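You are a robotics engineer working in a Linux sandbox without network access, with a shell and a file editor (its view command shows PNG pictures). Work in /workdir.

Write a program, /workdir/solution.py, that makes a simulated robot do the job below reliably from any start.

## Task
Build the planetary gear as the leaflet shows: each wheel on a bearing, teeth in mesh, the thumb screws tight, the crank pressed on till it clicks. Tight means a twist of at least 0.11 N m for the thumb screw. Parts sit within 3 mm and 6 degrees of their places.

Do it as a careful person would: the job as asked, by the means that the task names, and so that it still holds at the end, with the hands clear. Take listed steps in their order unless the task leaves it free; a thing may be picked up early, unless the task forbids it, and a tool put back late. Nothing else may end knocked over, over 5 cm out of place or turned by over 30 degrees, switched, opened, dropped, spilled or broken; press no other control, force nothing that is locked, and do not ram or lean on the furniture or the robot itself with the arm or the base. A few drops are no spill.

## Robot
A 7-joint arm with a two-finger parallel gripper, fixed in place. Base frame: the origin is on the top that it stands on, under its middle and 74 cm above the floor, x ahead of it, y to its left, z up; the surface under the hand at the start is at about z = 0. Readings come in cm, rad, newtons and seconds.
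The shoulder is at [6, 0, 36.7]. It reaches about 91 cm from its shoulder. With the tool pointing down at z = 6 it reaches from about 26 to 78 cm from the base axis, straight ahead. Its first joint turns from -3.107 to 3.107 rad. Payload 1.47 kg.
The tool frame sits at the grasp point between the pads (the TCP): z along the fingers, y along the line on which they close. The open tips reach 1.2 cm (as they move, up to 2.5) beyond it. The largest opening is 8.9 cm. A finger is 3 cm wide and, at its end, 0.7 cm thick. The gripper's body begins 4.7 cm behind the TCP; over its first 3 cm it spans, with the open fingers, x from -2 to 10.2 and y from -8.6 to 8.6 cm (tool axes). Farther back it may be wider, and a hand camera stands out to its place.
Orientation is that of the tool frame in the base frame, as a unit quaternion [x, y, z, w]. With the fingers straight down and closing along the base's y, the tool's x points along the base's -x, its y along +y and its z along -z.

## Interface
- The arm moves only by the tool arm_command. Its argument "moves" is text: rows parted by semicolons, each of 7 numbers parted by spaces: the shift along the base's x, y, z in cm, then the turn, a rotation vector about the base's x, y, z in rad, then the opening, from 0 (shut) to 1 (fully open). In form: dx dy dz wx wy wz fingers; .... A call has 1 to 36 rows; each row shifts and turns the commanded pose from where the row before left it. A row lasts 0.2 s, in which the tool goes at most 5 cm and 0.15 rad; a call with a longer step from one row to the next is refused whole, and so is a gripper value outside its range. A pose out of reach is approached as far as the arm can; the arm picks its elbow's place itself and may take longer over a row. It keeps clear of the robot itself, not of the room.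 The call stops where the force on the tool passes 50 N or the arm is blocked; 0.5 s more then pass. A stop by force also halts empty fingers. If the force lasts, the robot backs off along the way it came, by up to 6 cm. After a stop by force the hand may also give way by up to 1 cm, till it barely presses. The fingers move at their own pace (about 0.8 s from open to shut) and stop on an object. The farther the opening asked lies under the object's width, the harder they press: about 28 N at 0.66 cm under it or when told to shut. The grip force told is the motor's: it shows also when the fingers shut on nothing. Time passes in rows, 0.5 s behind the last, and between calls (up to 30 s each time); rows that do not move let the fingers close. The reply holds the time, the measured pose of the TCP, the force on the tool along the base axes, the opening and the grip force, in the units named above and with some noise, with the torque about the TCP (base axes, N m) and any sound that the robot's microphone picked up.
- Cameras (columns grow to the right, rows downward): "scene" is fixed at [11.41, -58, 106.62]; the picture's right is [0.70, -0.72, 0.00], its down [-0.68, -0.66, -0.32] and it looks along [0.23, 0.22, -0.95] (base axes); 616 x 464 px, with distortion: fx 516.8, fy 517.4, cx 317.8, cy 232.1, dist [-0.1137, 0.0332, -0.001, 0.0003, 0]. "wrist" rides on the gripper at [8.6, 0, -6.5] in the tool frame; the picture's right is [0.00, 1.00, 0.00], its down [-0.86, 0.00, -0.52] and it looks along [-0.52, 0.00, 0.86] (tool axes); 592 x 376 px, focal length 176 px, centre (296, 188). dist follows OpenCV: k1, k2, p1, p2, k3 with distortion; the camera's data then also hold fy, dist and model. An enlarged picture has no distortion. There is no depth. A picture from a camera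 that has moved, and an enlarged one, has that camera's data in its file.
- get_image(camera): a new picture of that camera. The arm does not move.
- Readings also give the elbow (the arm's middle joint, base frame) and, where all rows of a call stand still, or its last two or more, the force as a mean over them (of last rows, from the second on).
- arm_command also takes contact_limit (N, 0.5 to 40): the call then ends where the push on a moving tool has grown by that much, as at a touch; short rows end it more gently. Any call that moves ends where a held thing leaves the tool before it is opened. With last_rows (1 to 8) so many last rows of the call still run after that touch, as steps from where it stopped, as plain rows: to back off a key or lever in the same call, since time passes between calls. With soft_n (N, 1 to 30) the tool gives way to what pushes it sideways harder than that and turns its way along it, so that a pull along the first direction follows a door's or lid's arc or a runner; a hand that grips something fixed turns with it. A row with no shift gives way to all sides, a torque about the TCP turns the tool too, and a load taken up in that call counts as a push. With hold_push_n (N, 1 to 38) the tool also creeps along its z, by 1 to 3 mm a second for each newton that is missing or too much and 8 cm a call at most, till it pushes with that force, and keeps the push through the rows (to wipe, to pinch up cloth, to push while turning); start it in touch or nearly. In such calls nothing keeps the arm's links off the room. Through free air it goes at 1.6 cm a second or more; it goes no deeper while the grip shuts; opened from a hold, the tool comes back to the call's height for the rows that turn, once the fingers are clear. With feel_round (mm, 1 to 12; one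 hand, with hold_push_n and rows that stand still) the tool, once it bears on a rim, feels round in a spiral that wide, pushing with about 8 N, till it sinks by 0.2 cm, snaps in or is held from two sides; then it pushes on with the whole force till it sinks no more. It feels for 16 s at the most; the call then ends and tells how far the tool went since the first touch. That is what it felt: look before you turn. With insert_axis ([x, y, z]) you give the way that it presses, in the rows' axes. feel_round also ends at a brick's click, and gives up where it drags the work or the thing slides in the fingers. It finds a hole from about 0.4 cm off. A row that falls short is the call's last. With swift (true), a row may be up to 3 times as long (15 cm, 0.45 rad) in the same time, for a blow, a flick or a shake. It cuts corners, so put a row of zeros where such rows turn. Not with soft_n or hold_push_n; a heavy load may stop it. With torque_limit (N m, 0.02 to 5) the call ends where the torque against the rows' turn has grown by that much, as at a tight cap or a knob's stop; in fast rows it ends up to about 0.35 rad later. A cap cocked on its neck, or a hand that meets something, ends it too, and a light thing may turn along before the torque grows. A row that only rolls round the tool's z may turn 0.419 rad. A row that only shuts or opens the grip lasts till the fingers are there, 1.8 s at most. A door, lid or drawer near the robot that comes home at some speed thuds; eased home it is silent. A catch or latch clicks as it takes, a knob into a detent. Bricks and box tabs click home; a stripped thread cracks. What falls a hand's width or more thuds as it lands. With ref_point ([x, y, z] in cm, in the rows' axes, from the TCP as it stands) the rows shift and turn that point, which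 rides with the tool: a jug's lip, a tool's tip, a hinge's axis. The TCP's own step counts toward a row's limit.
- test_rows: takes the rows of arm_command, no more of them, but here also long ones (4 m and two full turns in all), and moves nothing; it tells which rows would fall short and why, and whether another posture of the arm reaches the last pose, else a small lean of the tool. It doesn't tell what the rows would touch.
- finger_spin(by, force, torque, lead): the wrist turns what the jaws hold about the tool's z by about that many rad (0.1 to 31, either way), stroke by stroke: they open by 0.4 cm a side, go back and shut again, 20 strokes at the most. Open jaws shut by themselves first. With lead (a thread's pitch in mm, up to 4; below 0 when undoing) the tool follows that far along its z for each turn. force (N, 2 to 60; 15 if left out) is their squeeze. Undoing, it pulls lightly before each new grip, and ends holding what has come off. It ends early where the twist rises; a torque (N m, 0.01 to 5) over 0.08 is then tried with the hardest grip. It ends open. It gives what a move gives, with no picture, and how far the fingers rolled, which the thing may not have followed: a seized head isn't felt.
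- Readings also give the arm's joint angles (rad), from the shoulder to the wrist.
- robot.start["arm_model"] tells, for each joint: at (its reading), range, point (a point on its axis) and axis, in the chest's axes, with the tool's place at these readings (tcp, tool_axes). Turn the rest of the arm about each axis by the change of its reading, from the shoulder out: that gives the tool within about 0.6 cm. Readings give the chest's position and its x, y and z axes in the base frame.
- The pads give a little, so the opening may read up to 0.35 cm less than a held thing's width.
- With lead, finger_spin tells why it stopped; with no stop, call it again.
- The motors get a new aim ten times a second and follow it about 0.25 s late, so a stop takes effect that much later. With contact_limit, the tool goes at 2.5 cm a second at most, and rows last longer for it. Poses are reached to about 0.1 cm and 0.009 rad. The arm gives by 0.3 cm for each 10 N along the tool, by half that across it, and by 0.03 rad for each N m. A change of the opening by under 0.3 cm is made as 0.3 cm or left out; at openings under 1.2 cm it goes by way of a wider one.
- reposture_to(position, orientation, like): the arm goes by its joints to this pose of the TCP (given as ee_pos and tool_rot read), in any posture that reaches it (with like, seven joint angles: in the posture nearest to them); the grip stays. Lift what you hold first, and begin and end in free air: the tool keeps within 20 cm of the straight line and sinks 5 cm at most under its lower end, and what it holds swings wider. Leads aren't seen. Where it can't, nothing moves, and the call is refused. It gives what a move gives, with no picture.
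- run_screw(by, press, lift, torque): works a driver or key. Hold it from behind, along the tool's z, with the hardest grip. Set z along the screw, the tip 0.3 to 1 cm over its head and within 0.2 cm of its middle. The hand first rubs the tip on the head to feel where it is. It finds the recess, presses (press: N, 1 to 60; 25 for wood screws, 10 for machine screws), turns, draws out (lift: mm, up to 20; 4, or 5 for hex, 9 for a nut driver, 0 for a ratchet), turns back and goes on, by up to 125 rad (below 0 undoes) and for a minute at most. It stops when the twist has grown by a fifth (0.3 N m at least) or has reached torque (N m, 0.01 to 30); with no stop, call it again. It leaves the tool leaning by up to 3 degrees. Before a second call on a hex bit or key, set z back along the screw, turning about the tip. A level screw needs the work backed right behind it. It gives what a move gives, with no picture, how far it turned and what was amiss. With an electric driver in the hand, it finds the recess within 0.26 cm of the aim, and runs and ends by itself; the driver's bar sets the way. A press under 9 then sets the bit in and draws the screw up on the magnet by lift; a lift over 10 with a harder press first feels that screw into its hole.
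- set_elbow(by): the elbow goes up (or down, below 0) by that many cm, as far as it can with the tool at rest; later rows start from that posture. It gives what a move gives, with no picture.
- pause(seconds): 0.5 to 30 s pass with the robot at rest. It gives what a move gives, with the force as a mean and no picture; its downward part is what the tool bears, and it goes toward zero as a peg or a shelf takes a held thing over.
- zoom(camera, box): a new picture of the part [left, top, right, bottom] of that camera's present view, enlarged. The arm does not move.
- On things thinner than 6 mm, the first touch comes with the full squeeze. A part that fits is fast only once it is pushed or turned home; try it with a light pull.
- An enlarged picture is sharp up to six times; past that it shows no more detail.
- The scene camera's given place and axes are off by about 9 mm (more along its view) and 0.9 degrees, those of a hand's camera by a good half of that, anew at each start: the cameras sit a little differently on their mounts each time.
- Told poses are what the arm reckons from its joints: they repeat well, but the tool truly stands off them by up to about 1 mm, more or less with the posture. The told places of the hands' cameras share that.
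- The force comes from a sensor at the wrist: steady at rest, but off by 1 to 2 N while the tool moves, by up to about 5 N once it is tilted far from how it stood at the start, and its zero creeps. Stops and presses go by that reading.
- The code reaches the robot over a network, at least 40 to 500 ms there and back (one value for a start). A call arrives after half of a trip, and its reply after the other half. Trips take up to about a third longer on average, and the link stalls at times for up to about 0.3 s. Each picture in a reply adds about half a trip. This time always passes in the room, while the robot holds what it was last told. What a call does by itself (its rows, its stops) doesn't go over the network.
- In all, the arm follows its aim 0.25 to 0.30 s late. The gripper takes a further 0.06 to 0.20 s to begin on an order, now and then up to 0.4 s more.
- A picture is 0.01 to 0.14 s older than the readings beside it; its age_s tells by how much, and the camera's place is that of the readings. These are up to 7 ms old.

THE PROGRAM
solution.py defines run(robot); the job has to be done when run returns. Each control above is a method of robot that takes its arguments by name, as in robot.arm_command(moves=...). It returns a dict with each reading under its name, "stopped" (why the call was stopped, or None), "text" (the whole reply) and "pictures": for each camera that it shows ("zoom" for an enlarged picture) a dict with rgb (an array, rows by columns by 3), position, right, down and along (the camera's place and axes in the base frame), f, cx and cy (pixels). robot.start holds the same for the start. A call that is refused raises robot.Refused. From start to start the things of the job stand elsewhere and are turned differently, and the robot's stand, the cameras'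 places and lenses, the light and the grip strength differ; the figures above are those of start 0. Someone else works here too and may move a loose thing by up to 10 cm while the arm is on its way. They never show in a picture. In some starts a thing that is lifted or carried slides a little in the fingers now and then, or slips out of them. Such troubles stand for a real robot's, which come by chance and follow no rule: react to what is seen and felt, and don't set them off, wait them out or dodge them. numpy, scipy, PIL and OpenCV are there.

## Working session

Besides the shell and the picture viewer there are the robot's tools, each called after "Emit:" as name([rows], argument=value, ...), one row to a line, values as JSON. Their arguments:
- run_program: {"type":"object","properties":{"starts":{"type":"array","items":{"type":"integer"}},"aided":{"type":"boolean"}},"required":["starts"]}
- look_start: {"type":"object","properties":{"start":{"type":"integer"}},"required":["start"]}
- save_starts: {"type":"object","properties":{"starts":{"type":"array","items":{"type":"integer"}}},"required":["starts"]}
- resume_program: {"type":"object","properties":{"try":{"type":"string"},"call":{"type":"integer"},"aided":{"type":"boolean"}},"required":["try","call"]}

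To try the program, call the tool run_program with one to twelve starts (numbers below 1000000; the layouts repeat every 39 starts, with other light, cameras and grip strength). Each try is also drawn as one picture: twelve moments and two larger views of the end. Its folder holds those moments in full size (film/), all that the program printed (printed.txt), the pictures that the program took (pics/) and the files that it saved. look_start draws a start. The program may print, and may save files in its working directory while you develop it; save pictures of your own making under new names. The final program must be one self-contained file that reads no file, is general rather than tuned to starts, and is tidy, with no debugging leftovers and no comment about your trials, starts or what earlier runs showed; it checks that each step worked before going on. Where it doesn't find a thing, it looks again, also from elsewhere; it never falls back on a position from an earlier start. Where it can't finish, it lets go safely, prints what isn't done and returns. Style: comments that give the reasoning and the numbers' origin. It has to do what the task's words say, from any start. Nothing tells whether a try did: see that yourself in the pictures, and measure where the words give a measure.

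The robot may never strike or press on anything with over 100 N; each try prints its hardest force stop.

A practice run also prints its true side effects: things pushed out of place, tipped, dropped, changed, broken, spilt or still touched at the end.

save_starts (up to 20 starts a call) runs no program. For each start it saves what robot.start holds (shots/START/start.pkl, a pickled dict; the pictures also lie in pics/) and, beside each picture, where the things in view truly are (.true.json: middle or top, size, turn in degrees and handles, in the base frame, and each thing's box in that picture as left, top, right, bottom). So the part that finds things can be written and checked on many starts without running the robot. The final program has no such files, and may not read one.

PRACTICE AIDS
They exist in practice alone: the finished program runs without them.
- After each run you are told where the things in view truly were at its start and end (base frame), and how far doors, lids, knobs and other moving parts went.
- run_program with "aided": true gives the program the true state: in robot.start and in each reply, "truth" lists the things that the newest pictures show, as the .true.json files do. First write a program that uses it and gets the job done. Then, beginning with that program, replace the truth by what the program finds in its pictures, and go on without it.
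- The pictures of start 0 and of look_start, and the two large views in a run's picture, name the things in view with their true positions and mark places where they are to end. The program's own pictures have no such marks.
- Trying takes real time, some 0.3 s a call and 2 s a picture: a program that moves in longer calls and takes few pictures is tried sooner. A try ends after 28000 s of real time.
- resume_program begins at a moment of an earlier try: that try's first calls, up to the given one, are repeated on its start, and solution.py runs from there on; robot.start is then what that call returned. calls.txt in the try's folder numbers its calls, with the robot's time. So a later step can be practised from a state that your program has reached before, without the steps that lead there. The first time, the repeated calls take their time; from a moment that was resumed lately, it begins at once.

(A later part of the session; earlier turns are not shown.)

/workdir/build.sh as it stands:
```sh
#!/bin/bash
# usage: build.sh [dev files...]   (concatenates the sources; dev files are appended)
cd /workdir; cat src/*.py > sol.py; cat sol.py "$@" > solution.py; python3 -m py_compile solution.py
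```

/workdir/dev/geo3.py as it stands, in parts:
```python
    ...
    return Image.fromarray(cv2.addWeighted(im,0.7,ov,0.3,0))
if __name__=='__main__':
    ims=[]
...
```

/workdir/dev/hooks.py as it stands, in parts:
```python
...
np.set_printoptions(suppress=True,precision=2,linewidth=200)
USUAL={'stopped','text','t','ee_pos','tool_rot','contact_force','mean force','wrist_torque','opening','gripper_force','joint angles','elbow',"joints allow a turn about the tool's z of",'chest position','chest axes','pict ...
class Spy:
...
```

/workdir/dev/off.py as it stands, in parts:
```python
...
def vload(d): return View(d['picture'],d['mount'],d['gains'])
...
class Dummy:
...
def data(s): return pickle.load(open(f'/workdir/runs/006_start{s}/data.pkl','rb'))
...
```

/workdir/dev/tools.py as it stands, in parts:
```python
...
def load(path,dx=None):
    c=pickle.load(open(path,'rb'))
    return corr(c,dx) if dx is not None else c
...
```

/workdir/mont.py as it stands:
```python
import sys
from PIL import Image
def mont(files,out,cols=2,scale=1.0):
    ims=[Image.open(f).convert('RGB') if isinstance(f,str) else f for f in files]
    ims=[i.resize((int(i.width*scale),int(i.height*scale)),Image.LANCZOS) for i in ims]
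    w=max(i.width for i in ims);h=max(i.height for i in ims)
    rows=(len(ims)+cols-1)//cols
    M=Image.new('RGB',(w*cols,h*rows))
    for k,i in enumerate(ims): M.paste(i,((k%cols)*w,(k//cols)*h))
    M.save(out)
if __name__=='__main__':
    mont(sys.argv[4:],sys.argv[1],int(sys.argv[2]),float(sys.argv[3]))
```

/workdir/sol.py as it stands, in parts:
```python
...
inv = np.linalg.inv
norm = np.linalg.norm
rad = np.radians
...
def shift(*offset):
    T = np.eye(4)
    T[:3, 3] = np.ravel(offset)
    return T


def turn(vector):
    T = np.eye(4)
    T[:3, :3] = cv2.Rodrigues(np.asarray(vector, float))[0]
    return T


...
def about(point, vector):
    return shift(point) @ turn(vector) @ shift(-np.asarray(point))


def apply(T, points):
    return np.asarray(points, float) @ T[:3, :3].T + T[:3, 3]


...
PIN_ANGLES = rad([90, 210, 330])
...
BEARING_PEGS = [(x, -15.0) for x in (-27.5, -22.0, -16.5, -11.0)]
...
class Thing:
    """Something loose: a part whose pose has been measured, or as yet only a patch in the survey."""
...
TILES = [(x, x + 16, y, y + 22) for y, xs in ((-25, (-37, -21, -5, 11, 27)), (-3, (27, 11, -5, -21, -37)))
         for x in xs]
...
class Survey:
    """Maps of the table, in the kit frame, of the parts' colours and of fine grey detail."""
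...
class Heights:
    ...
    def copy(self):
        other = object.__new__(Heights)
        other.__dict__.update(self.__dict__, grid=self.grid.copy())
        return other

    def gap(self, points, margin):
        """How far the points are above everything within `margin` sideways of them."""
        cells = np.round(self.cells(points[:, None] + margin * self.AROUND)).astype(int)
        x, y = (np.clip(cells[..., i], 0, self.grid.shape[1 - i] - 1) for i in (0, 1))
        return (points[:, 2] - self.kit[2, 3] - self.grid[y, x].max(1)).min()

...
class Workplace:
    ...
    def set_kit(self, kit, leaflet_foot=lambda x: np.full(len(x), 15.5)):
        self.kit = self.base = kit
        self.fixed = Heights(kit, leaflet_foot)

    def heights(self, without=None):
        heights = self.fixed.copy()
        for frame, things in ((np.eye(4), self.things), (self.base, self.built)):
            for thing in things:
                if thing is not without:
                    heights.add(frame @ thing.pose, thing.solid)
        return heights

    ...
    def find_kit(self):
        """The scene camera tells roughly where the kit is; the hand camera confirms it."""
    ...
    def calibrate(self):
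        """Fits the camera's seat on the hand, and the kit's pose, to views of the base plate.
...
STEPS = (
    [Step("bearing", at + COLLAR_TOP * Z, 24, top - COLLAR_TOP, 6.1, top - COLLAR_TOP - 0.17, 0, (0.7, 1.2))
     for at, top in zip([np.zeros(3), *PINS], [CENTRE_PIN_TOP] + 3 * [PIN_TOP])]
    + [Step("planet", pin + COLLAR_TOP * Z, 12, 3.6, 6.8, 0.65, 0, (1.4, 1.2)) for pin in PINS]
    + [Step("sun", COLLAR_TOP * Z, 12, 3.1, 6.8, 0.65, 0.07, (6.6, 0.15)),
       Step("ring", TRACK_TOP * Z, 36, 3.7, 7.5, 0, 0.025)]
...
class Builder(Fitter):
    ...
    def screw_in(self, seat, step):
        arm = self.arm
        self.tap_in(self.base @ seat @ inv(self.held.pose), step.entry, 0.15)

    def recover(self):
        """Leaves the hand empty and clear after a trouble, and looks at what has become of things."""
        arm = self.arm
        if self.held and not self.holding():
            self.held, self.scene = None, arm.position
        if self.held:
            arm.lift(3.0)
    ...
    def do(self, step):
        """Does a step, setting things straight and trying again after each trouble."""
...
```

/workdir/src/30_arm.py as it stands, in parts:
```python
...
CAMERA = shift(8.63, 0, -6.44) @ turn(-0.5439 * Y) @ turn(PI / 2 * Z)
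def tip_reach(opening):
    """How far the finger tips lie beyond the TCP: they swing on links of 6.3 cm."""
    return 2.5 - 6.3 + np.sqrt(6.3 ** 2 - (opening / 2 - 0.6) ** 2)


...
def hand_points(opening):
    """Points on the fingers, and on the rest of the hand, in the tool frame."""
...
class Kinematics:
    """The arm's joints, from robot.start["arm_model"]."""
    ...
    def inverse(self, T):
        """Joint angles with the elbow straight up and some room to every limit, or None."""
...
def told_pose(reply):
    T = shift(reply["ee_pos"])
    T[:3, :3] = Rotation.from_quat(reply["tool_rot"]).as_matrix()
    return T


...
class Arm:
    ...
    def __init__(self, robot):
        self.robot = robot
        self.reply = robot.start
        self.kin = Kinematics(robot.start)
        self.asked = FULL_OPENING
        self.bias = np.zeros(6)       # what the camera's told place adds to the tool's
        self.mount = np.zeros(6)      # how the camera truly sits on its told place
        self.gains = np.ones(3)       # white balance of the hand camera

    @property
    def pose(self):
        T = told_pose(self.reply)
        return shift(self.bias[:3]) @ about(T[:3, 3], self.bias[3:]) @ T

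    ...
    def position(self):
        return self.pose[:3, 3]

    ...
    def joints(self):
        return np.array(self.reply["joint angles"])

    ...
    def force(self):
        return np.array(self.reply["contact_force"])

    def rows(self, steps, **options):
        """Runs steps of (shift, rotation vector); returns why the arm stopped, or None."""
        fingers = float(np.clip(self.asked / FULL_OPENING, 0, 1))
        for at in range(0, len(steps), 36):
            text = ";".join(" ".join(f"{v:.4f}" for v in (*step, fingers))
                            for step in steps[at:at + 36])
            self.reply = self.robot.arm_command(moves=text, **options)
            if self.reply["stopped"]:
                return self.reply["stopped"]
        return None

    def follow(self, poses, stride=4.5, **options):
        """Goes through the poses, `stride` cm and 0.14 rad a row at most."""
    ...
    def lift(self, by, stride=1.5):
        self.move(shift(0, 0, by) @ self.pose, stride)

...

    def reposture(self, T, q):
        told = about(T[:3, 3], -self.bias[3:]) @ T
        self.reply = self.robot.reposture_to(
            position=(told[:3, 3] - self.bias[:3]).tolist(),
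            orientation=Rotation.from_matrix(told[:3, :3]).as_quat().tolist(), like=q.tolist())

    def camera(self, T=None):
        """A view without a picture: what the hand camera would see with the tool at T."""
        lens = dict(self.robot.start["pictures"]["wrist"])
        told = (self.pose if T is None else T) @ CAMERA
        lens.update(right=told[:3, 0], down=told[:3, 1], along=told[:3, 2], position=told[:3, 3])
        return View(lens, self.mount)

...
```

View /workdir/start0/pics/000_scene.png

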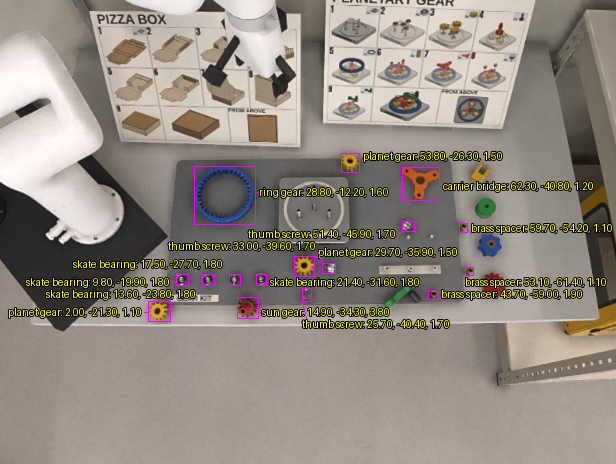

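```bash
cd /workdir; cat dev/t_survey.py dev/t_meas.py; cat dev/e9.py | head -60; python3 -c "
import json
for t in json.load(open('shots/0/pics/000_scene.true.json'))['things']: print({k:v for k,v in t.items() if k!='box'})
"; ls runs/012_start3 | head -30
```

```text
import sys; sys.path.insert(0,'/workdir/dev')
from off import *
ims=[]
for s in STARTS:
    D=data(s); t0=time.time(); S=Survey(D['kit'])
    for b,d in D['survey']: S.add(b,vload(d))
    T=S.things(); out={}
    tr=[t for t in D['truth'] if t['name'] in KIND]+[t for t,_ in D['close'] if t['name']=='crank']
    for th in sorted(T,key=lambda t:-t.merit):
        d=min(norm((np.array(t['centre'])-th.middle)[:2]) for t in tr if KIND[t['name']]==th.kind)
        k=apply(inv(D['kit']),th.middle)
        out.setdefault(th.kind,[]).append(f"{th.merit:.2f}"+(f"/{d:.1f}" if d<2.5 else f"X({k[0]:.0f},{k[1]:.0f})"))
    print(s,round(time.time()-t0,1),' | '.join(k[:3]+' '+' '.join(v) for k,v in sorted(out.items())))
    if s in (2,12): ims+=[Image.fromarray(np.clip(S.maps[n][::-1]*f,0,255).astype(np.uint8)) for n,f in(('stripes',6000),('seal',300))]
mont(ims,'v/a.png',2,0.7)
import sys; sys.path.insert(0,'/workdir/dev')
from off import *
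kinds=sys.argv[1].split(','); ims=[]; R={}
for s in STARTS:
    D=data(s)
    for t,V in D['close']:
        k=KIND[t['name']]
        if k not in kinds: continue
        views=[vload(d) for d in V]; c=np.array(t['centre']); near=c+[0.3,-0.3,0]; near[2]=1.6; t0=time.time()
        T,g=measure(k,views,near,D['kit'])
        if T is None: print(s,k,'none'); continue
        m=apply(T,(0,0,np.vstack(SHAPES[k])[:,2].max()/2)); R.setdefault(k,[]).append((s,T,V))
        print(f"{s}{k[:2]} g{g:.2f} t{np.degrees(slant(T)):.0f}/{t.get('tilt')} d{norm((m-c)[:2]):.2f},{(m-c)[2]:.2f}",f"y{wrap(np.degrees(heading(T[:3,0]))-t['yaw'],10):.1f}" if k=='ring' else '',end='| ')
        v=views[-1]; p=(seal_curves(v,T) if k=='bearing' else outline(v,T,SOLIDS[k],0))[0]; im=overlay(v,apply(T,p),2)
        u=v.project(apply(T,p))*2; cc=(u.min(0)+u.max(0))/2; r=np.ptp(u,axis=0).max()*0.56
        ims.append(Image.fromarray(im).crop((cc[0]-r,cc[1]-r,cc[0]+r,cc[1]+r)).resize((int(sys.argv[2]),)*2,Image.LANCZOS))
mont(ims,'v/a.png',int(sys.argv[3])); pickle.dump(R,open('/tmp/fits.pkl','wb'))
def run(robot):
    w=begin(robot,Fitter,'/workdir/runs/007_start3/cp_s.pkl'); arm=w.arm
    pin=PINS[0]; entry=PIN_TOP-3.05
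    goals=[shift(pin+3.05*Z)@turn(a*Z) for a in angles(24)]
    get(w,'bearing',goals)
    c,goal=w.best_goal(w.held.pose,w.width,[w.base@g for g in goals],w.heights()); seat=inv(w.base)@goal
    w.travel(shift(0,0,entry+2.5)@goal@inv(w.held.pose))
    for off,fr,hp in (((0,0),2,10),((.15,0),2,10),((0,.15),3,10),((-.2,0),3,6),((0,-.2),2,14),((.1,.1),1.5,10),((-.1,-.1),0,0),((.1,-.1),0,0)):
        h,g=w.check_hold(); w.held.pose=h; w.locate(); goal=w.base@seat
        T=goal@inv(h); A=shift(*off,entry+.3)@T; arm.move(A); arm.settle(A,.05)
        def rel(): return (arm.pose@h)[:3,3]-goal[:3,3]
        arm.probe(shift(*off,0)@T,2); say('probe',off,rel(),arm.force); t0=arm.reply['t']
        if fr:
            arm.rows([np.zeros(6)]*2,hold_push_n=hp,feel_round=fr); say('feel',fr,hp,rel(),arm.force,arm.reply['t']-t0); say(arm.reply['text'].split('chest')[0][-0:][:0],repr(arm.reply['text'][:60]),repr(arm.reply['text'][-200:]),arm.reply['stopped'],[k for k in arm.reply] if off==(0,0) else '')
        else:
            arm.rows([np.r_[-.1,0,-.18,0,0,0],np.zeros(6),np.zeros(6)]); last=np.zeros(3); say('load',rel(),arm.force)
            for r in (.1,.2):
                st=[]
                for p in polar(r,angles(8)): st.append(np.r_[p-last,0,0,0]); last=p
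                st+=[np.r_[-last,0,0,0],np.zeros(6),np.zeros(6)]; last=np.zeros(3)
                arm.rows(st); say('circle',r,rel(),arm.force)
        arm.move(shift(0,0,.4)@arm.pose); say('up',rel(),arm.force); arm.move(shift(0,0,entry+2.5)@T,1)
    h,g=w.check_hold(); w.locate()
{'name': 'skate bearing', 'centre': [9.8, -19.9, 1.8], 'size': [2.2, 2.2, 0.7], 'yaw': -45.0, 'tilt': 0, 'foot_top_z': [1.4, 2.1]}
{'name': 'skate bearing', 'centre': [13.6, -23.8, 1.8], 'size': [2.2, 2.2, 0.7], 'yaw': -45.0, 'tilt': 0, 'foot_top_z': [1.4, 2.1]}
{'name': 'skate bearing', 'centre': [17.5, -27.7, 1.8], 'size': [2.2, 2.2, 0.7], 'yaw': -45.0, 'tilt': 0, 'foot_top_z': [1.4, 2.1]}
{'name': 'skate bearing', 'centre': [21.4, -31.6, 1.8], 'size': [2.2, 2.2, 0.7], 'yaw': -45.0, 'tilt': 0, 'foot_top_z': [1.4, 2.1]}
{'name': 'planet gear', 'centre': [2.0, -21.3, 1.1], 'size': [4.2, 4.2, 1.4], 'yaw': -123.0, 'tilt': 12, 'foot_top_z': [-0.2, 2.4]}
{'name': 'brass spacer', 'centre': [43.7, -59.0, 1.9], 'size': [1.3, 1.3, 2.2], 'yaw': 160.0, 'tilt': 0, 'foot_top_z': [0.8, 3.0]}
{'name': 'planet gear', 'centre': [29.7, -35.9, 1.5], 'size': [4.2, 4.2, 1.4], 'yaw': 113.0, 'tilt': 0, 'foot_top_z': [0.8, 2.2]}
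{'name': 'brass spacer', 'centre': [53.1, -61.4, 1.1], 'size': [1.3, 1.3, 2.2], 'yaw': -169.0, 'tilt': 0, 'foot_top_z': [0.0, 2.2]}
{'name': 'planet gear', 'centre': [53.8, -26.3, 1.5], 'size': [4.2, 4.2, 1.4], 'yaw': 117.0, 'tilt': 0, 'foot_top_z': [0.8, 2.2]}
{'name': 'brass spacer', 'centre': [59.7, -54.2, 1.1], 'size': [1.3, 1.3, 2.2], 'yaw': -57.0, 'tilt': 0, 'foot_top_z': [0.0, 2.2]}
{'name': 'sun gear', 'centre': [14.9, -34.3, 3.8], 'size': [4.2, 4.2, 6.6], 'yaw': 48.0, 'tilt': 18, 'foot_top_z': [0.0, 7.5]}
{'name': 'ring gear', 'centre': [28.8, -12.2, 1.6], 'size': [13.1, 13.1, 1.6], 'yaw': -45.0, 'tilt': 0, 'foot_top_z': [0.8, 2.4]}
{'name': 'carrier bridge', 'centre': [62.3, -40.8, 1.2], 'size': [8.2, 7.4, 0.8], 'yaw': -114.0, 'tilt': 0, 'foot_top_z': [0.8, 1.6]}
{'name': 'thumb screw', 'centre': [33.0, -39.6, 1.7], 'size': [1.9, 1.9, 2.5], 'yaw': 35.0, 'tilt': 90, 'foot_top_z': [0.6, 2.8]}
{'name': 'thumb screw', 'centre': [25.7, -40.4, 1.7], 'size': [1.9, 1.9, 2.5], 'yaw': 138.0, 'tilt': 90, 'foot_top_z': [0.6, 2.8]}
{'name': 'thumb screw', 'centre': [51.4, -45.9, 1.7], 'size': [1.9, 1.9, 2.5], 'yaw': 2.0, 'tilt': 90, 'foot_top_z': [0.6, 2.8]}
calls.txt
film
film.png
fit1.jpg
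fit1.pkl
fit10.jpg
fit10.pkl
fit12.jpg
fit12.pkl
fit14.jpg
fit14.pkl
fit16.jpg
fit16.pkl
fit18.jpg
fit18.pkl
fit2.jpg
fit2.pkl
fit4.jpg
fit4.pkl
fit6.jpg
fit6.pkl
fit8.jpg
fit8.pkl
loc11.jpg
loc11.pkl
loc13.jpg
loc13.pkl
loc15.jpg
loc15.pkl
loc17.jpg
```

```bash
cd /workdir; ./build.sh; sed -i 's/S.add(b,vload(d))/S.add(b,vload(d),D["kit"],[])/' dev/t_survey.py; (time python3 dev/t_survey.py) 2>&1 | cut -c1-330; (time python3 dev/t_meas.py bearing,planet,sun,ring,spacer,carrier,screw,crank 110 14) 2>&1; cp /tmp/fits.pkl dev/fits.pkl
```

```text
0 3.3 bea 1.35/0.2 1.33/0.1 1.29/0.2 1.24/0.3 | car 0.84/1.3 0.09X(-11,18) | cra 0.96/1.4 0.15X(37,0) | pla 0.86/0.2 0.81/0.1 0.81/0.2 0.19X(37,9) | rin 0.80/0.2 0.06X(37,-8) | scr 2.18/0.4 1.96/0.8 1.94/0.6 1.28X(20,-18) 0.20X(-26,17) 0.20X(-19,17) 0.20X(-16,17) 0.20X(-34,18) | spa 0.89/0.3 0.84/0.2 0.60/0.1 0.19X(37,-8) | sun 
2 2.9 bea 1.37/0.1 1.32/0.1 1.30/0.0 1.27/0.0 | car 0.87/0.4 | cra 0.92/1.1 0.14X(38,0) | pla 0.88/0.2 0.80/0.2 0.79/0.2 0.20X(37,9) | rin 0.81/0.1 0.06X(37,-8) | scr 2.28/0.7 1.96/0.8 1.73/0.2 1.31X(-5,16) 1.30X(4,-18) 0.20X(-27,19) 0.20X(-20,18) 0.20X(-30,19) | spa 0.76/0.2 0.70/0.1 0.61/0.2 0.18X(38,-8) | sun 0.81/0.4 0.15X(3
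3 2.8 bea 1.23/0.0 1.22/0.1 1.16/0.1 1.12/0.0 | car 0.88/0.1 | cra 0.89/1.1 0.14X(38,1) | pla 0.85/0.2 0.83/0.1 0.81/0.1 0.19X(37,9) | rin 0.80/0.1 0.06X(38,-8) | scr 2.19/0.4 2.10/0.5 1.78/0.2 0.20X(14,17) 0.20X(11,17) 0.20X(25,19) 0.20X(15,19) | spa 0.98/0.0 0.77/0.1 0.50/0.0 0.18X(38,-8) | sun 0.88/0.1 0.15X(38,-16)
4 3.2 bea 1.39/0.1 1.35/0.1 1.35/0.2 1.32/0.2 | car 0.83/1.7 0.07X(-14,18) | cra 0.91/1.3 0.15X(37,1) | pla 0.90/0.1 0.80/0.2 0.78/0.1 0.19X(37,9) | rin 0.80/0.1 0.06X(37,-8) | scr 1.97/0.7 1.60/0.4 1.45/0.1 0.20X(5,19) 0.20X(18,18) 0.20X(17,19) 0.20X(37,17) | spa 0.91/0.3 0.78/0.2 0.70/0.4 0.20X(38,-8) | sun 0.93/0.9 0.15X(37,-
6 2.9 bea 1.42/0.1 1.39/0.1 1.38/0.2 1.37/0.0 | car 0.88/0.1 | cra 0.96/1.2 0.15X(38,0) | pla 0.82/0.2 0.81/0.2 0.81/0.2 0.20X(37,9) | rin 0.80/0.1 0.06X(38,-8) | scr 2.30/0.5 2.27/0.5 2.15/0.4 1.52X(9,-16) | spa 0.75/0.3 0.69/0.3 0.55/0.1 0.20X(38,-8) | sun 0.96/0.3 0.16X(37,-17)
8 3.0 bea 1.44/0.2 1.43/0.2 1.41/0.2 1.41/0.2 | car 0.82/0.6 | cra 0.90/1.0 0.15X(38,0) | pla 0.85/0.3 0.84/0.3 0.80/0.2 0.19X(37,9) | rin 0.80/0.1 0.06X(38,-8) | scr 1.99/0.5 1.90/0.7 1.66X(-2,14) 1.63/0.4 0.20X(18,18) 0.20X(16,18) 0.20X(6,17) | spa 0.86/0.3 0.77/0.4 0.72/0.2 0.19X(38,-8) | sun 0.79/0.1 0.15X(37,-16)
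10 3.0 bea 1.38/0.2 1.35/0.1 1.32/0.3 1.30/0.1 | car 0.85/0.2 | cra 0.89/2.3 0.14X(38,0) | pla 0.88/0.1 0.80/0.2 0.75/0.2 0.19X(38,9) | rin 0.81/0.1 0.06X(37,-8) | scr 2.24/0.4 2.05/0.7 1.95/0.1 1.19X(-5,-12) 1.03X(-5,-10) | spa 0.87/0.3 0.80X(27,-10) 0.78/0.4 0.68/0.4 0.18X(38,-8) | sun 0.94/0.1 0.15X(37,-17)
12 2.8 bea 1.40/0.0 1.39/0.1 1.37/0.2 1.36/0.1 | car 0.90/1.6 | cra 0.96/1.6 0.14X(38,0) | pla 0.88/0.2 0.83/0.1 0.80/0.2 0.19X(37,9) | rin 0.83/0.2 0.06X(38,-8) | scr 2.16/0.7 2.09/0.8 2.05/0.2 1.55X(10,0) 1.16X(12,-1) 1.00X(3,-1) | spa 0.93/0.4 0.66/0.2 0.64/0.2 0.18X(38,-8) | sun 0.95/0.0 0.15X(37,-16)
16 2.9 bea 1.32/0.1 1.26/0.1 1.19/0.1 1.15/0.1 | car 0.82/1.2 | cra 0.97/0.6 0.14X(38,0) | pla 0.85/0.1 0.85/0.1 0.78/0.1 0.19X(37,9) | rin 0.79/0.2 0.06X(37,-8) | scr 2.29/0.9 2.05/0.6 1.81/0.2 0.20X(-29,19) 0.20X(-19,18) 0.20X(-22,18) | spa 0.95/0.2 0.89/0.3 0.70/0.1 0.19X(38,-8) 0.11X(-14,19) | sun 0.94/0.1 0.15X(37,-16)
17 3.1 bea 1.42/0.2 1.40/0.2 1.38/0.2 1.36/0.1 | car 0.86/1.6 | cra 0.94/1.6 0.15X(37,1) | pla 0.78/0.1 0.77/0.2 0.71/0.0 0.19X(37,9) | rin 0.81/0.0 0.06X(37,-8) | scr 2.31/0.6 2.11/0.4 2.09/0.6 1.40X(1,-18) 0.20X(-32,18) 0.20X(-24,18) 0.20X(-17,18) 0.20X(-13,18) | spa 0.92/0.2 0.90/0.2 0.72/0.5 0.19X(38,-8) | sun 0.91/0.2 0.15X

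real	0m31.480s
user	0m31.020s
sys	0m1.040s
0pl g0.89 t12/12 d0.06,-0.11 | 0be g0.95 t1/0 d0.12,-0.26 | 0ri g0.98 t0/0 d0.21,0.01 y-0.1| 0su g0.93 t18/18 d0.04,0.01 | 0pl g0.89 t0/0 d0.11,0.07 | 0sc g0.89 t90/90 d0.12,0.06 | 0sc g0.94 t90/90 d0.12,0.02 | 0cr g0.90 t96/None d0.81,0.48 | 0sc g0.90 t90/90 d0.10,0.07 | 0sp g0.87 t0/0 d0.08,0.04 | 0ca g0.89 t0/0 d0.90,0.03 | 0sp g0.88 t0/0 d0.08,-0.01 | 0sp g0.81 t0/0 d0.03,0.05 | 2su g0.90 t14/15 d0.09,-0.00 | 2be g0.89 t0/0 d0.08,-0.11 | 2pl g0.95 t0/0 d0.13,0.05 | 2ri g0.96 t0/0 d0.07,-0.04 y0.0| 2pl g0.92 t13/13 d0.09,0.06 | 2sp g0.84 t0/0 d0.08,-0.07 | 2cr g0.91 t91/None d1.16,0.42 | 2ca g0.92 t0/0 d0.86,0.03 | 2sp g0.90 t0/0 d0.08,0.05 | 2sc g0.89 t90/90 d0.08,0.01 | 2sc g0.87 t90/90 d0.07,0.05 | 2sc g0.92 t90/93 d0.04,-0.04 | 2sp g0.83 t0/0 d0.11,-0.00 | 3be g0.98 t0/0 d0.09,-0.09 | 3pl g0.94 t0/0 d0.08,0.00 | 3ri g0.97 t0/0 d0.07,-0.07 y0.0| 3pl g0.89 t14/14 d0.08,0.01 | 3su g0.95 t0/0 d0.07,-0.01 | 3sc g0.89 t90/90 d0.16,-0.01 | 3cr g0.78 t91/None d3.29,0.53 | 3ca g0.83 t0/0 d0.86,-0.09 | 3sp g0.92 t0/0 d0.06,0.03 | 3sc g0.89 t90/90 d0.04,-0.00 | 3sc g0.91 t90/90 d0.05,-0.01 | 3sp g0.90 t0/0 d0.02,-0.05 | 3sp g0.87 t0/0 d0.07,-0.04 | 4be g0.97 t0/0 d0.14,-0.13 | 4cr g0.89 t91/None d0.98,0.67 | 4pl g0.92 t0/0 d0.12,-0.05 | 4ri g0.97 t0/0 d0.17,-0.08 y-0.1| 4su g0.91 t20/20 d0.15,-0.05 | 4sp g0.83 t0/0 d0.11,-0.10 | 4pl g0.89 t16/15 d0.19,-0.02 | 4sc g0.91 t90/90 d0.19,-0.10 | 4sp g0.90 t90/90 d0.14,-0.12 | 4sc g0.88 t90/90 d0.20,-0.09 | 4sc g0.81 t90/90 d0.18,-0.07 | 4sp g0.83 t0/0 d0.08,-0.04 | 4ca g0.94 t0/0 d0.87,-0.09 | 6be g0.92 t0/0 d0.10,-0.17 | 6ri g0.96 t0/0 d0.13,-0.17 y0.0| 6pl g0.95 t0/0 d0.08,-0.02 | 6sp g0.91 t0/0 d0.10,-0.06 | 6cr g0.94 t89/None d1.15,0.34 | 6pl g0.85 t18/17 d0.11,-0.08 | 6sc g0.89 t90/90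 d0.13,-0.03 | 6sp g0.94 t90/90 d0.05,-0.01 | 6sp g0.85 t0/0 d0.08,-0.01 | 6ca g0.95 t0/0 d0.88,-0.06 | 6sc g0.90 t90/90 d0.11,-0.05 | 6sc g0.88 t90/90 d0.10,-0.04 | 6su g0.88 t0/0 d0.08,-0.02 | 8be g0.94 t0/0 d0.12,-0.17 | 8ri g0.98 t0/0 d0.19,-0.08 y-0.0| 8pl g0.96 t0/0 d0.12,-0.00 | 8su g0.93 t17/16 d0.13,-0.01 | 8cr g0.90 t90/None d1.55,0.29 | 8pl g0.90 t17/16 d0.15,0.02 | 8sc g0.89 t90/90 d0.15,-0.06 | 8sc g0.80 t90/90 d0.12,-0.04 | 8sp g0.91 t0/0 d0.17,-0.06 | 8sc g0.90 t90/93 d0.08,-0.10 | 8sp g0.85 t0/0 d0.16,-0.07 | 8sp g0.91 t0/0 d0.19,-0.05 | 8ca g0.89 t0/0 d0.86,-0.10 | 10be g0.97 t0/0 d0.09,-0.12 | 10pl g0.82 t0/0 d0.11,-0.11 | 10ri g0.99 t0/0 d0.12,-0.13 y0.3| 10sc g0.99 t90/90 d0.10,-0.09 | 10cr g0.88 t91/None d4.54,0.56 | 10sp g0.89 t0/0 d0.12,-0.07 | 10su g0.92 t0/0 d0.13,-0.04 | 10sc g0.90 t90/90 d0.07,-0.11 | 10sp g0.92 t90/90 d0.14,-0.19 | 10sp g0.78 t5/0 d0.10,-0.28 | 10sc g0.91 t90/90 d0.15,-0.07 | 10ca g0.97 t0/0 d0.76,-0.08 | 12pl g0.91 t0/0 d0.15,0.00 | 12be g0.93 t0/0 d0.10,-0.21 | 12ri g0.97 t0/0 d0.13,-0.05 y0.1| 12sc g0.87 t90/90 d0.14,-0.02 | 12sp g0.91 t0/0 d0.12,-0.06 | 12sc g0.94 t90/90 d0.12,-0.01 | 12sc g0.84 t90/90 d0.12,-0.02 | 12pl g0.94 t4/5 d0.16,-0.04 | 12cr g0.81 t91/None d0.70,0.37 | 12sp g0.89 t0/0 d0.11,0.00 | 12su g0.94 t0/0 d0.12,-0.03 | 12ca g0.95 t0/0 d1.02,-0.04 | 12sp g0.94 t0/0 d0.13,-0.03 | 16be g0.87 t0/0 d0.11,-0.20 | 16pl g0.91 t0/0 d0.12,-0.02 | 16ri g0.98 t0/0 d0.12,-0.08 y0.1| 16pl g0.85 t15/15 d0.12,-0.01 | 16sp g0.78 t0/0 d0.11,-0.06 | 16sc g0.78 t90/90 d0.09,-0.09 | 16su g0.90 t0/0 d0.07,-0.12 | 16sp g0.91 t0/0 d0.14,0.01 | 16ca g0.79 t0/0 d0.96,-0.20 | 16cr g0.88 t93/None d1.48,0.51 | 16pl g0.86 t15/14 d0.09,-0.02 | 16sc g0.85 t90/90 d0.17,-0.08 | 16sp g0.90 t0/0 d0.08,-0.00 | 16sc g0.86 t90/90 d0.11,-0.03 |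 17be g0.97 t0/0 d0.11,-0.09 | 17ri g0.96 t0/0 d0.04,-0.05 y-0.0| 17pl g0.97 t0/0 d0.06,0.01 | 17su g0.94 t0/0 d0.14,-0.14 | 17pl g0.92 t16/16 d0.08,-0.00 | 17sp g0.89 t90/90 d0.17,-0.02 | 17pl g0.90 t21/21 d0.06,-0.06 | 17cr g0.92 t89/None d0.64,0.41 | 17sc g0.91 t90/90 d0.13,-0.06 | 17sp g0.89 t0/0 d0.14,-0.07 | 17ca g0.96 t12/11 d1.06,-0.24 | 17sc g0.85 t90/90 d0.16,-0.04 | 17sc g0.88 t90/90 d0.17,-0.05 | 17sp g0.88 t0/0 d0.14,-0.05 | 
real	1m30.022s
user	1m28.074s
sys	0m0.933s
```

```bash
cd /workdir; python3 - <<'E'
import re
p='src/30_arm.py'; s=open(p).read()
s=s.replace('''        self.gains = np.ones(3)       # white balance of the hand camera
''','''        self.gains = np.ones(3)       # white balance of the hand camera
        self.clicks = 0               # how many the microphone has picked up
''')
s=s.replace('''            self.reply = self.robot.arm_command(moves=text, **options)
''','''            self.reply = self.robot.arm_command(moves=text, **options)
            self.clicks += "click" in self.reply["text"].lower()
''')
s=s.replace('''    def reposture(self, T, q):''','''    def spin(self, **options):
        """Turns what the jaws hold, stroke by stroke; they end a little open."""
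        self.reply = self.robot.finger_spin(**options)
        self.asked = self.opening
        return self.reply["text"]

    def reposture(self, T, q):''')
open(p,'w').write(s)
p='src/80_build.py'; s=open(p).read()
s+='''    def withdraw(self):
        """Ends with an empty hand, well above the table."""
        for attempt in (self.recover, self.let_go):
            try:
                if self.held:
                    attempt()
            except (Trouble, self.robot.Refused) as trouble:
                print(trouble)
        self.arm.follow([shift(0, 0, max(3, 25 - self.arm.position[2])) @ self.arm.pose])


'''
open(p,'w').write(s)
open('src/90_run.py','w').write('''def run(robot):
    builder, to_do = Builder(robot), list(STEPS)
    try:
        builder.find_kit()
        builder.calibrate()
        builder.survey(TILES)
        while to_do:
            builder.do(to_do[0])
            to_do.pop(0)
        print("The planetary gear is built.")
    except (Trouble, robot.Refused) as trouble:
        print(f"Stopped because {trouble}. Not fitted: {', '.join(step.kind for step in to_do)}.")
    builder.withdraw()
''')
E
tail -25 src/80_build.py
cat > dev/fake.py <<'E'
"""Dry run: kinematic fake robot, perfect perception, collision check against the true heights."""
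import sys; sys.path.insert(0,'/workdir/dev')
from off import *
import sol, traceback
FITS=pickle.load(open('/workdir/dev/fits.pkl','rb'))
class Fake:
    class Refused(Exception): pass
    def __init__(s,n):
        s.start=Dummy(n).start; s.kin=Kinematics(s.start); s.T=told_pose(s.start); s.q=np.array(s.start['joint angles']); s.o=8.87; s.t=0; s.calls=0
        s.floor=-99; s.width=0; s.aim=None; s.hit=set(); s.ctx=''; s.pics=0; s.check=None
    def reply(s,stopped=None,F=0,text=''):
        s.calls+=1; s.t+=0.8
        q=s.kin.inverse(s.T)
        if q is not None: s.q=q
        return {'t':s.t,'ee_pos':s.T[:3,3].tolist(),'tool_rot':Rotation.from_matrix(s.T[:3,:3]).as_quat().tolist(),'contact_force':[0,0,F],'wrist_torque':[0,0,0],'opening':s.o,'joint angles':s.q.tolist(),'stopped':stopped,'text':text}
    def arm_command(s,moves,contact_limit=None,**k):
        rows=np.array([[float(v) for v in r.split()] for r in moves.split(';')]); assert len(rows)<=36 and np.isfinite(rows).all()
        pen=getattr(s,'pen',0)
        for r in rows:
            assert norm(r[:3])<=5 and (norm(r[3:6])<=0.15 or (not r[:3].any() and norm(r[3:6])<=.419)),r
            s.t+=max(0.2,norm(r[:3])/2.5) if contact_limit else 0.2
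            o=max(r[6]*8.88,s.width); s.t+=abs(o-s.o)*0.1; s.o=o
            s.T=shift(r[:3]-pen*Z)@about(s.T[:3,3],r[3:6])@s.T
            pen=max(0,s.floor-s.T[2,3]); s.T[2,3]+=pen
            if s.check: s.check()
            if pen and contact_limit: s.pen=0; return s.reply('touch')
        s.pen=pen
        return s.reply(F=pen/0.04,text='click' if pen>.5 and 'crank' in s.ctx else '')
    def finger_spin(s,**k): s.t+=60; s.o=2.7; s.width=0; return s.reply(text='tight')
    def reposture_to(s,position,orientation,like):
        s.T=told_pose(dict(ee_pos=position,tool_rot=orientation)); s.t+=3; print('   reposture'); return s.reply()
    def zoom(s,camera,box):
        p=dict(s.start['pictures']['wrist']); C=s.T@CAMERA; k=592/(box[2]-box[0]); s.t+=.5; s.pics+=1
        p.update(right=C[:3,0],down=C[:3,1],along=C[:3,2],position=C[:3,3],f=p['f']*k,cx=(p['cx']-box[0])*k,cy=(p['cy']-box[1])*k); p.pop('fy',0)
        return {'pictures':{'zoom':p}}
def dry(n,steps=None,verbose=False):
    D=data(n); kit=D['kit']; R=Fake(n)
    truth=[Thing(k,T) for k,v in FITS.items() for s,T,_ in v if s==n and k!='bearing']
    truth+=[Thing('bearing',kit@shift(*at,1.4)) for at in BEARING_PEGS]
    for t in D['truth']:
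        if t['name']=='planet gear' and min(norm((np.array(t['centre'])-x.middle)[:2]) for x in truth if x.kind=='planet')>1:
            truth.append(Thing('planet',shift(np.array(t['centre'])-.7*Z)@turn(rad(t['yaw'])*Z)))
    sol.measure=lambda kind,views,near,kit:(lambda t:(t.pose.copy(),.9) if t and norm((t.middle-near)[:2])<3 else (None,0))(min([t for t in truth if t.kind==kind],key=lambda t:norm(t.middle-near),default=None))
    def note(what,*a):
        if what=='plan': (verbose or not a[2] or a[1]!='direct') and print('   plan',a[0],a[1],a[2] and (round(a[2].grasp.cost,2),round(a[2].opening,1),round(float(a[2].grasp.pose[:3,0]@a[2].grasp.up),2)))
        elif what in('TROUBLE',) or (what=='goal' and a[0]>1): print('  ',what,*a)
    sol.note=note
    class B(Builder):
        def survey(s,tiles,aside=np.zeros(3)):
            def add(*a): pass
            s.maps.add=add; Builder.survey(s,tiles,aside)
        def part_fitter(s,thing,margin=.4):
            f=Builder.part_fitter(s,thing,margin)
            return lambda start,pivot,spread:(start,.9)
        def locate(s): b=s.base; Builder.locate(s); s.base=b
        def planets_heading(s): Builder.planets_heading(s); return 0.
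        def pick(s,thing,pick):
            t=min(truth,key=lambda t:norm(t.middle-thing.middle)); R.skip=t; s.hmap=None
            g=s.arm.grip
            def grip(w):
                if w==0: R.width=pick.grasp.width
                g(w)
            s.arm.grip=grip
            try: Builder.pick(s,thing,pick)
            finally: s.arm.grip=g
            truth.remove(t)
        def let_go(s):
            t=Builder.let_go(s); R.width=0; R.floor=-99
            if norm((t.middle-s.base[:3,3])[:2])>7: truth.append(Thing(t.kind,t.pose)); R.skip=truth[-1]
            s.hmap=None; return t
        def set_down(s,goal): R.floor=(goal@inv(s.held.pose))[2,3]; Builder.set_down(s,goal)
        def work_in(s,seat,step): R.floor=(s.base@seat@inv(s.held.pose))[2,3]+max(step.bites-.15,0); return Builder.work_in(s,seat,step)
        def tap_in(s,T,mouth,depth): R.floor=T[2,3]; return Builder.tap_in(s,T,mouth,depth)
        def press(s,part,spot,opening,start,limit=44):
            R.floor=apply(s.base@part.pose,spot)[2]+tip_reach(opening); r=Builder.press(s,part,spot,opening,start,limit); R.floor=-99; return r
    w=B(R); w.set_kit(kit); w.maps=Survey(kit); w.hmap=None; R.skip=None
    for b,d in D['survey']: w.maps.add(b,vload(d),kit,[])
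    def check():
        if w.hmap is None:
            w.hmap=w.fixed.copy()
            for t in truth:
                if t is not R.skip: w.hmap.add(t.pose,t.solid)
            for t in w.built: w.hmap.add(w.base@t.pose,t.solid)
        g=w.hmap.gap(apply(R.T,np.vstack(hand_points(round(R.o,1)))),0.0)
        if g<-0.08 and R.ctx not in R.hit: R.hit.add(R.ctx); print('   COLLISION',R.ctx,round(g,2),apply(inv(kit),R.T[:3,3]),R.o,[f.name for f in traceback.extract_stack() if 'sol.py' in f.filename][-6:])
    R.check=check
    w.survey(TILES); times=[round(R.t)]
    for i,step in enumerate(STEPS):
        if steps and step.kind not in steps: w.built.append(Thing(step.kind,shift(step.place)@turn(PIN_ANGLES[0]*Z*(step.kind=='carrier')))); continue
        R.ctx=f'{step.kind}{i}'; t0=R.t; c0=time.time(); w.hmap=None
        try: w.do(step)
        except Trouble as e: print('   FAILED',R.ctx,e); break
        times.append((step.kind[:2],round(R.t-t0),round(time.time()-c0)))
    w.withdraw(); print(n,'t',round(R.t),'calls',R.calls,'pics',R.pics,' '.join(str(t).replace(' ','').replace("'",'') for t in times),flush=True)
if __name__=='__main__':
    for n in [int(a) for a in sys.argv[1].split(',')]: dry(n,sys.argv[2].split(',') if len(sys.argv)>2 else None)
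E
```

```text
        for _ in range(8):
            try:
                if troubled:
                    self.recover()
                return self.fit(step)
            except Lost:
                raise
            except (Trouble, self.robot.Refused) as trouble:
                print(f"{step.kind}: {trouble}")
                note("TROUBLE", trouble)
                troubled = True
        raise Trouble(f"the {step.kind} could not be fitted")


    def withdraw(self):
        """Ends with an empty hand, well above the table."""
        for attempt in (self.recover, self.let_go):
            try:
                if self.held:
                    attempt()
            except (Trouble, self.robot.Refused) as trouble:
                print(trouble)
        self.arm.follow([shift(0, 0, max(3, 25 - self.arm.position[2])) @ self.arm.pose])
```

```bash
cd /workdir; python3 - <<'E'
p='src/80_build.py'; s=open(p).read()
s=s.replace('could not be fitted")\n\n\n    def withdraw','could not be fitted")\n\n    def withdraw')
s=s.replace('''        self.tap_in(self.base @ seat @ inv(self.held.pose), step.entry, 0.15)
''','''        self.tap_in(self.base @ seat @ inv(self.held.pose), step.entry, 0.15)
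        self.let_go()
        self.built.append(Thing("screw", seat))
        for _ in range(6):
            if "tight" in arm.spin(by=31, torque=0.15, lead=0.7):
                break
        arm.lift(4.0)
''')
open(p,'w').write(s)
E
./build.sh; (time python3 dev/fake.py 0) 2>&1 | tail -40
```

```text
   goal 1.2088030872479307
   plan bearing direct None
   plan bearing standing (0.6, 3.4, -0.2)
   plan spacer direct None
   plan spacer standing (1.05, 2.5, 0.34)
   plan spacer direct None
   plan spacer standing (1.05, 2.5, 0.34)
   plan screw direct None
   plan screw standing (np.float64(2.12), 3.1, -0.5)
   goal 1.2565841631656463
   COLLISION screw13 -0.11 [ 22.858 -13.      3.401] 1.9 ['fetch', 'move_part', 'stand_in_rack', 'probe', 'follow', 'rows']
   plan screw direct None
   plan screw standing (np.float64(1.47), 3.1, 0.79)
   plan screw direct None
   plan screw standing (np.float64(1.47), 3.1, 0.79)
   plan crank direct None
   plan crank standing None
   plan crank lying (np.float64(0.56), 2.7, 0.0)
   plan crank direct None
   plan crank standing (np.float64(2.12), 2.7, -0.5)
   goal 1.068925916086575
0 t 1258 calls 554 pics 151 32 (be,66,1) (be,56,1) (be,92,2) (be,56,1) (pl,73,1) (pl,52,1) (pl,50,0) (su,54,1) (ri,37,5) (sp,37,1) (sp,65,3) (sp,64,3) (ca,31,0) (sc,130,4) (sc,120,3) (sc,120,2) (cr,122,4)

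real	0m37.837s
user	0m36.916s
sys	0m0.527s
```

```bash
cd /workdir; (python3 dev/fake.py 2,3,4,6,8 > /tmp/f1.txt 2>&1 &  python3 dev/fake.py 10,12,16,17 > /tmp/f2.txt 2>&1; wait); cat /tmp/f1.txt /tmp/f2.txt | grep -v "direct None" | sed 's/np.float64//' | cut -c1-260
```

```text
   goal 1.2144675360677308
   plan spacer standing (1.05, 1.9, 0.34)
   plan screw standing None
   plan screw lying ((1.08), 3.1, 0.5)
   plan screw standing None
   plan screw lying ((0.56), 3.1, 0.0)
   plan screw standing ((1.47), 3.1, 0.79)
   plan screw standing None
   plan screw lying None
   plan screw standing None
   plan screw lying None
   plan screw standing None
   plan screw lying ((1.28), 3.1, 0.5)
   plan screw standing None
   plan screw lying ((0.56), 3.1, 0.0)
   plan screw standing ((1.47), 3.1, 0.79)
   plan screw standing None
   plan screw lying None
   plan screw standing None
   plan screw lying None
   plan screw standing None
   plan screw lying None
   plan screw standing None
   plan screw lying None
   plan screw standing None
   plan screw lying None
screw: the fingers cannot get at the screw
   TROUBLE the fingers cannot get at the screw
   plan screw standing None
   plan screw lying None
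   plan screw standing None
   plan screw lying None
screw: the fingers cannot get at the screw
   TROUBLE the fingers cannot get at the screw
   plan screw standing None
   plan screw lying None
   plan screw standing None
   plan screw lying None
screw: the fingers cannot get at the screw
   TROUBLE the fingers cannot get at the screw
   plan screw standing None
   plan screw lying None
   plan screw standing None
   plan screw lying None
screw: the fingers cannot get at the screw
   TROUBLE the fingers cannot get at the screw
   plan screw standing None
   plan screw lying None
   plan screw standing None
   plan screw lying None
screw: the fingers cannot get at the screw
   TROUBLE the fingers cannot get at the screw
   plan screw standing None
   plan screw lying None
   plan screw standing None
   plan screw lying None
screw: the fingers cannot get at the screw
   TROUBLE the fingers cannot get at the screw
   plan screw standing None
   plan screw lying None
   plan screw standing None
   plan screw lying None
screw: the fingers cannot get at the screw
   TROUBLE the fingers cannot get at the screw
   plan screw standing None
   plan screw lying None
   plan screw standing None
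   plan screw lying None
screw: the fingers cannot get at the screw
   TROUBLE the fingers cannot get at the screw
   FAILED screw15 the screw could not be fitted
2 t 1236 calls 557 pics 194 31 (be,50,1) (be,51,1) (be,57,1) (be,52,1) (pl,53,1) (pl,62,1) (pl,53,1) (su,59,1) (ri,37,4) (sp,33,0) (sp,34,1) (sp,64,6) (ca,31,0) (sc,173,7) (sc,184,12)
   goal 1.2166356671668046
   plan spacer standing (0.6, 2.5, 0.2)
   plan screw standing None
   plan screw lying ((0.56), 3.1, 0.0)
   plan screw standing None
   plan screw lying ((0.56), 3.1, 0.0)
   plan screw standing None
   plan screw lying ((0.56), 3.1, 0.0)
   plan screw standing None
   plan screw lying ((0.56), 3.1, 0.0)
   plan screw standing None
   plan screw lying ((0.56), 3.1, 0.0)
   plan screw standing None
   plan screw lying ((0.56), 3.1, 0.0)
   plan screw standing None
   plan screw lying ((0.56), 3.1, 0.0)
   plan screw standing None
   plan screw lying ((0.56), 3.1, 0.0)
   plan screw standing None
   plan screw lying ((0.56), 3.1, 0.0)
   plan screw standing None
   plan screw lying ((0.56), 3.1, 0.0)
screw: the screw could not be stood up
   TROUBLE the screw could not be stood up
   plan screw standing ((1.67), 3.1, 0.79)
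   plan screw standing None
   plan screw lying ((0.56), 3.1, 0.0)
   plan screw standing ((2.31), 3.1, 0.79)
   FAILED screw15 no screw is to be found
3 t 1489 calls 691 pics 253 30 (be,50,1) (be,50,1) (be,53,1) (be,54,1) (pl,56,1) (pl,63,1) (pl,50,1) (su,54,1) (ri,38,4) (sp,64,2) (sp,36,1) (sp,37,1) (ca,32,0) (sc,381,31) (sc,148,5)
   goal 1.214345272332596
   plan spacer standing None
   plan spacer lying ((1.22), 2.5, 0.26)
   plan spacer standing None
   plan spacer lying ((0.56), 2.5, 0.0)
   plan spacer standing None
   plan spacer lying ((0.56), 2.5, 0.0)
   plan spacer standing None
   plan spacer lying ((0.56), 2.5, 0.0)
   plan spacer standing None
   plan spacer lying ((0.56), 2.5, 0.0)
   plan spacer standing None
   plan spacer lying ((0.56), 2.5, 0.0)
   plan spacer standing None
   plan spacer lying ((0.56), 2.5, 0.0)
   plan spacer standing None
   plan spacer lying ((0.56), 2.5, 0.0)
   plan spacer standing None
   plan spacer lying ((0.56), 2.5, 0.0)
   plan spacer standing None
   plan spacer lying ((0.56), 2.5, 0.0)
spacer: the spacer could not be stood up
   TROUBLE the spacer could not be stood up
   FAILED spacer11 no spacer is to be found
4 t 1047 calls 541 pics 189 30 (be,54,1) (be,57,1) (be,50,1) (be,50,1) (pl,55,1) (pl,59,1) (pl,48,1) (su,55,1) (ri,37,4) (sp,34,1) (sp,39,1)
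   goal 1.2052597564562881
   plan sun standing (0.6, 3.2, 0.2)
   plan spacer standing ((3.11), 2.5, 0.79)
   plan spacer standing (0.0, 2.5, 0.0)
   plan spacer standing (0.0, 2.5, 0.0)
   plan spacer standing (0.0, 2.5, 0.0)
   plan spacer standing (0.0, 2.5, 0.0)
   plan spacer standing (0.0, 2.5, 0.0)
   plan spacer standing (0.0, 2.5, 0.0)
   plan spacer standing (0.0, 2.5, 0.0)
   plan spacer standing (0.0, 2.5, 0.0)
   plan spacer standing (0.0, 2.5, 0.0)
spacer: the spacer could not be stood up
   TROUBLE the spacer could not be stood up
   FAILED spacer11 no spacer is to be found
6 t 1291 calls 580 pics 200 54 (be,72,1) (be,55,1) (be,52,1) (be,57,1) (pl,52,0) (pl,57,1) (pl,61,1) (su,89,2) (ri,43,4) (sp,42,1) (sp,37,1)
   plan bearing standing (0.6, 3.4, -0.2)
   goal 1.2056912490994012
   plan screw standing None
   plan screw lying ((1.48), 3.1, -0.5)
   plan screw standing ((1.47), 3.1, 0.79)
   plan screw standing None
   plan screw lying ((2.12), 3.1, -0.5)
   plan screw standing None
   plan screw lying ((0.56), 3.1, 0.0)
   plan screw standing None
   plan screw lying ((0.56), 3.1, 0.0)
   plan screw standing None
   plan screw lying ((0.56), 3.1, 0.0)
   plan screw standing None
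   plan screw lying ((0.56), 3.1, 0.0)
   plan screw standing None
   plan screw lying ((0.56), 3.1, 0.0)
   plan screw standing None
   plan screw lying ((0.56), 3.1, 0.0)
   plan screw standing None
   plan screw lying ((0.56), 3.1, 0.0)
   plan screw standing None
   plan screw lying ((0.56), 3.1, 0.0)
   plan screw standing None
   plan screw lying ((0.56), 3.1, 0.0)
screw: the screw could not be stood up
   TROUBLE the screw could not be stood up
   plan screw standing None
   plan screw lying ((0.56), 3.1, 0.0)
   plan screw standing None
   plan screw lying ((0.56), 3.1, 0.0)
   plan screw standing None
   plan screw lying ((0.56), 3.1, 0.0)
   plan screw standing None
   plan screw lying ((0.56), 3.1, 0.0)
   plan screw standing None
   plan screw lying ((0.56), 3.1, 0.0)
   plan screw standing None
   plan screw lying ((0.56), 3.1, 0.0)
   plan screw standing None
   plan screw lying ((0.56), 3.1, 0.0)
   plan screw standing None
   plan screw lying ((0.56), 3.1, 0.0)
   plan screw standing None
   plan screw lying ((0.56), 3.1, 0.0)
   plan screw standing None
   plan screw lying ((0.56), 3.1, 0.0)
screw: the screw could not be stood up
   TROUBLE the screw could not be stood up
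   FAILED screw14 no screw is to be found
8 t 1740 calls 836 pics 286 46 (be,105,2) (be,60,1) (be,60,1) (be,57,1) (pl,63,1) (pl,56,1) (pl,53,1) (su,56,1) (ri,41,2) (sp,34,0) (sp,40,1) (sp,30,1) (ca,33,0) (sc,167,8)
   goal 1.2168567114734923
   plan planet standing (0.6, 5.3, -0.2)
   plan spacer standing None
   plan spacer lying ((0.82), 2.5, 0.26)
   plan spacer standing None
   plan spacer lying ((0.56), 2.5, 0.0)
   plan spacer standing None
   plan spacer lying ((0.56), 2.5, 0.0)
   plan spacer standing None
   plan spacer lying ((0.56), 2.5, 0.0)
   plan spacer standing None
   plan spacer lying ((0.56), 2.5, 0.0)
   plan spacer standing None
   plan spacer lying ((0.56), 2.5, 0.0)
   plan spacer standing None
   plan spacer lying ((0.56), 2.5, 0.0)
   plan spacer standing None
   plan spacer lying ((0.56), 2.5, 0.0)
   plan spacer standing None
   plan spacer lying ((0.56), 2.5, 0.0)
   plan spacer standing None
   plan spacer lying ((0.56), 2.5, 0.0)
spacer: the spacer could not be stood up
   TROUBLE the spacer could not be stood up
   FAILED spacer11 no spacer is to be found
10 t 1146 calls 578 pics 205 30 (be,58,1) (be,51,1) (be,53,1) (be,54,1) (pl,52,1) (pl,92,2) (pl,56,1) (su,56,1) (ri,38,4) (sp,33,0) (sp,69,2)
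   goal 1.213095455125808
   plan sun standing (0.6, 3.2, 0.2)
   plan spacer standing (1.65, 2.5, 0.52)
   plan screw standing ((1.28), 3.1, -0.5)
   goal 2.3961554312321933
   COLLISION screw13 -0.11 [ 23.068 -13.      3.401] 1.9 ['fetch', 'move_part', 'stand_in_rack', 'probe', 'follow', 'rows']
   plan screw standing (0.6, 3.1, 0.2)
   plan screw standing ((1.28), 2.5, -0.5)
   goal 2.3960976106436247
   COLLISION screw14 -0.11 [ 23.068 -13.      3.401] 1.9 ['fetch', 'move_part', 'stand_in_rack', 'probe', 'follow', 'rows']
   plan screw standing (0.6, 3.1, 0.2)
   plan screw standing None
   plan screw lying ((1.22), 3.1, -0.26)
   plan screw standing ((1.47), 3.1, 0.79)
   plan crank standing None
   plan crank lying ((0.56), 2.7, 0.0)
   plan crank standing ((1.47), 2.7, 0.79)
12 t 1231 calls 579 pics 163 29 (be,49,1) (be,50,1) (be,50,1) (be,52,1) (pl,58,1) (pl,53,1) (pl,48,1) (su,77,2) (ri,39,3) (sp,33,0) (sp,33,1) (sp,58,3) (ca,36,0) (sc,151,7) (sc,150,5) (sc,158,7) (cr,104,3)
   goal 1.2067596123588578
   plan bearing standing (0.6, 3.4, -0.2)
   plan planet standing (1.05, 5.3, -0.34)
   plan screw standing ((2.31), 3.1, 0.79)
   plan screw standing None
   plan screw lying ((0.82), 3.1, 0.26)
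   plan screw standing None
   plan screw lying ((0.56), 3.1, 0.0)
   plan screw standing ((1.47), 3.1, 0.79)
   plan screw standing ((1.47), 3.1, 0.79)
   plan crank standing ((1.55), 2.7, 0.71)
16 t 1274 calls 563 pics 153 47 (be,66,1) (be,55,1) (be,98,2) (be,56,1) (pl,54,1) (pl,55,1) (pl,99,2) (su,51,1) (ri,43,4) (sp,41,1) (sp,40,1) (sp,36,1) (ca,30,0) (sc,129,5) (sc,170,11) (sc,119,3) (cr,83,2)
   goal 1.2145980711503526
   plan planet standing (1.4, 5.3, -0.2)
   plan planet standing (2.4, 5.3, 0.72)
   plan spacer standing (0.6, 2.5, 0.2)
   plan spacer standing ((2.27), 2.5, 0.79)
   plan spacer standing (0.0, 2.5, 0.0)
   plan spacer standing (0.0, 2.5, 0.0)
   plan spacer standing (0.0, 2.5, 0.0)
   plan spacer standing (0.0, 2.5, 0.0)
   plan spacer standing (0.0, 2.5, 0.0)
   plan spacer standing (0.0, 2.5, 0.0)
   plan spacer standing (0.0, 2.5, 0.0)
   plan spacer standing (0.0, 2.5, 0.0)
   plan spacer standing (0.0, 2.5, 0.0)
spacer: the spacer could not be stood up
   TROUBLE the spacer could not be stood up
   FAILED spacer11 no spacer is to be found
17 t 1191 calls 592 pics 203 31 (be,50,1) (be,53,1) (be,53,1) (be,50,1) (pl,84,2) (pl,56,1) (pl,86,3) (su,55,1) (ri,38,4) (sp,31,0) (sp,62,2)
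```

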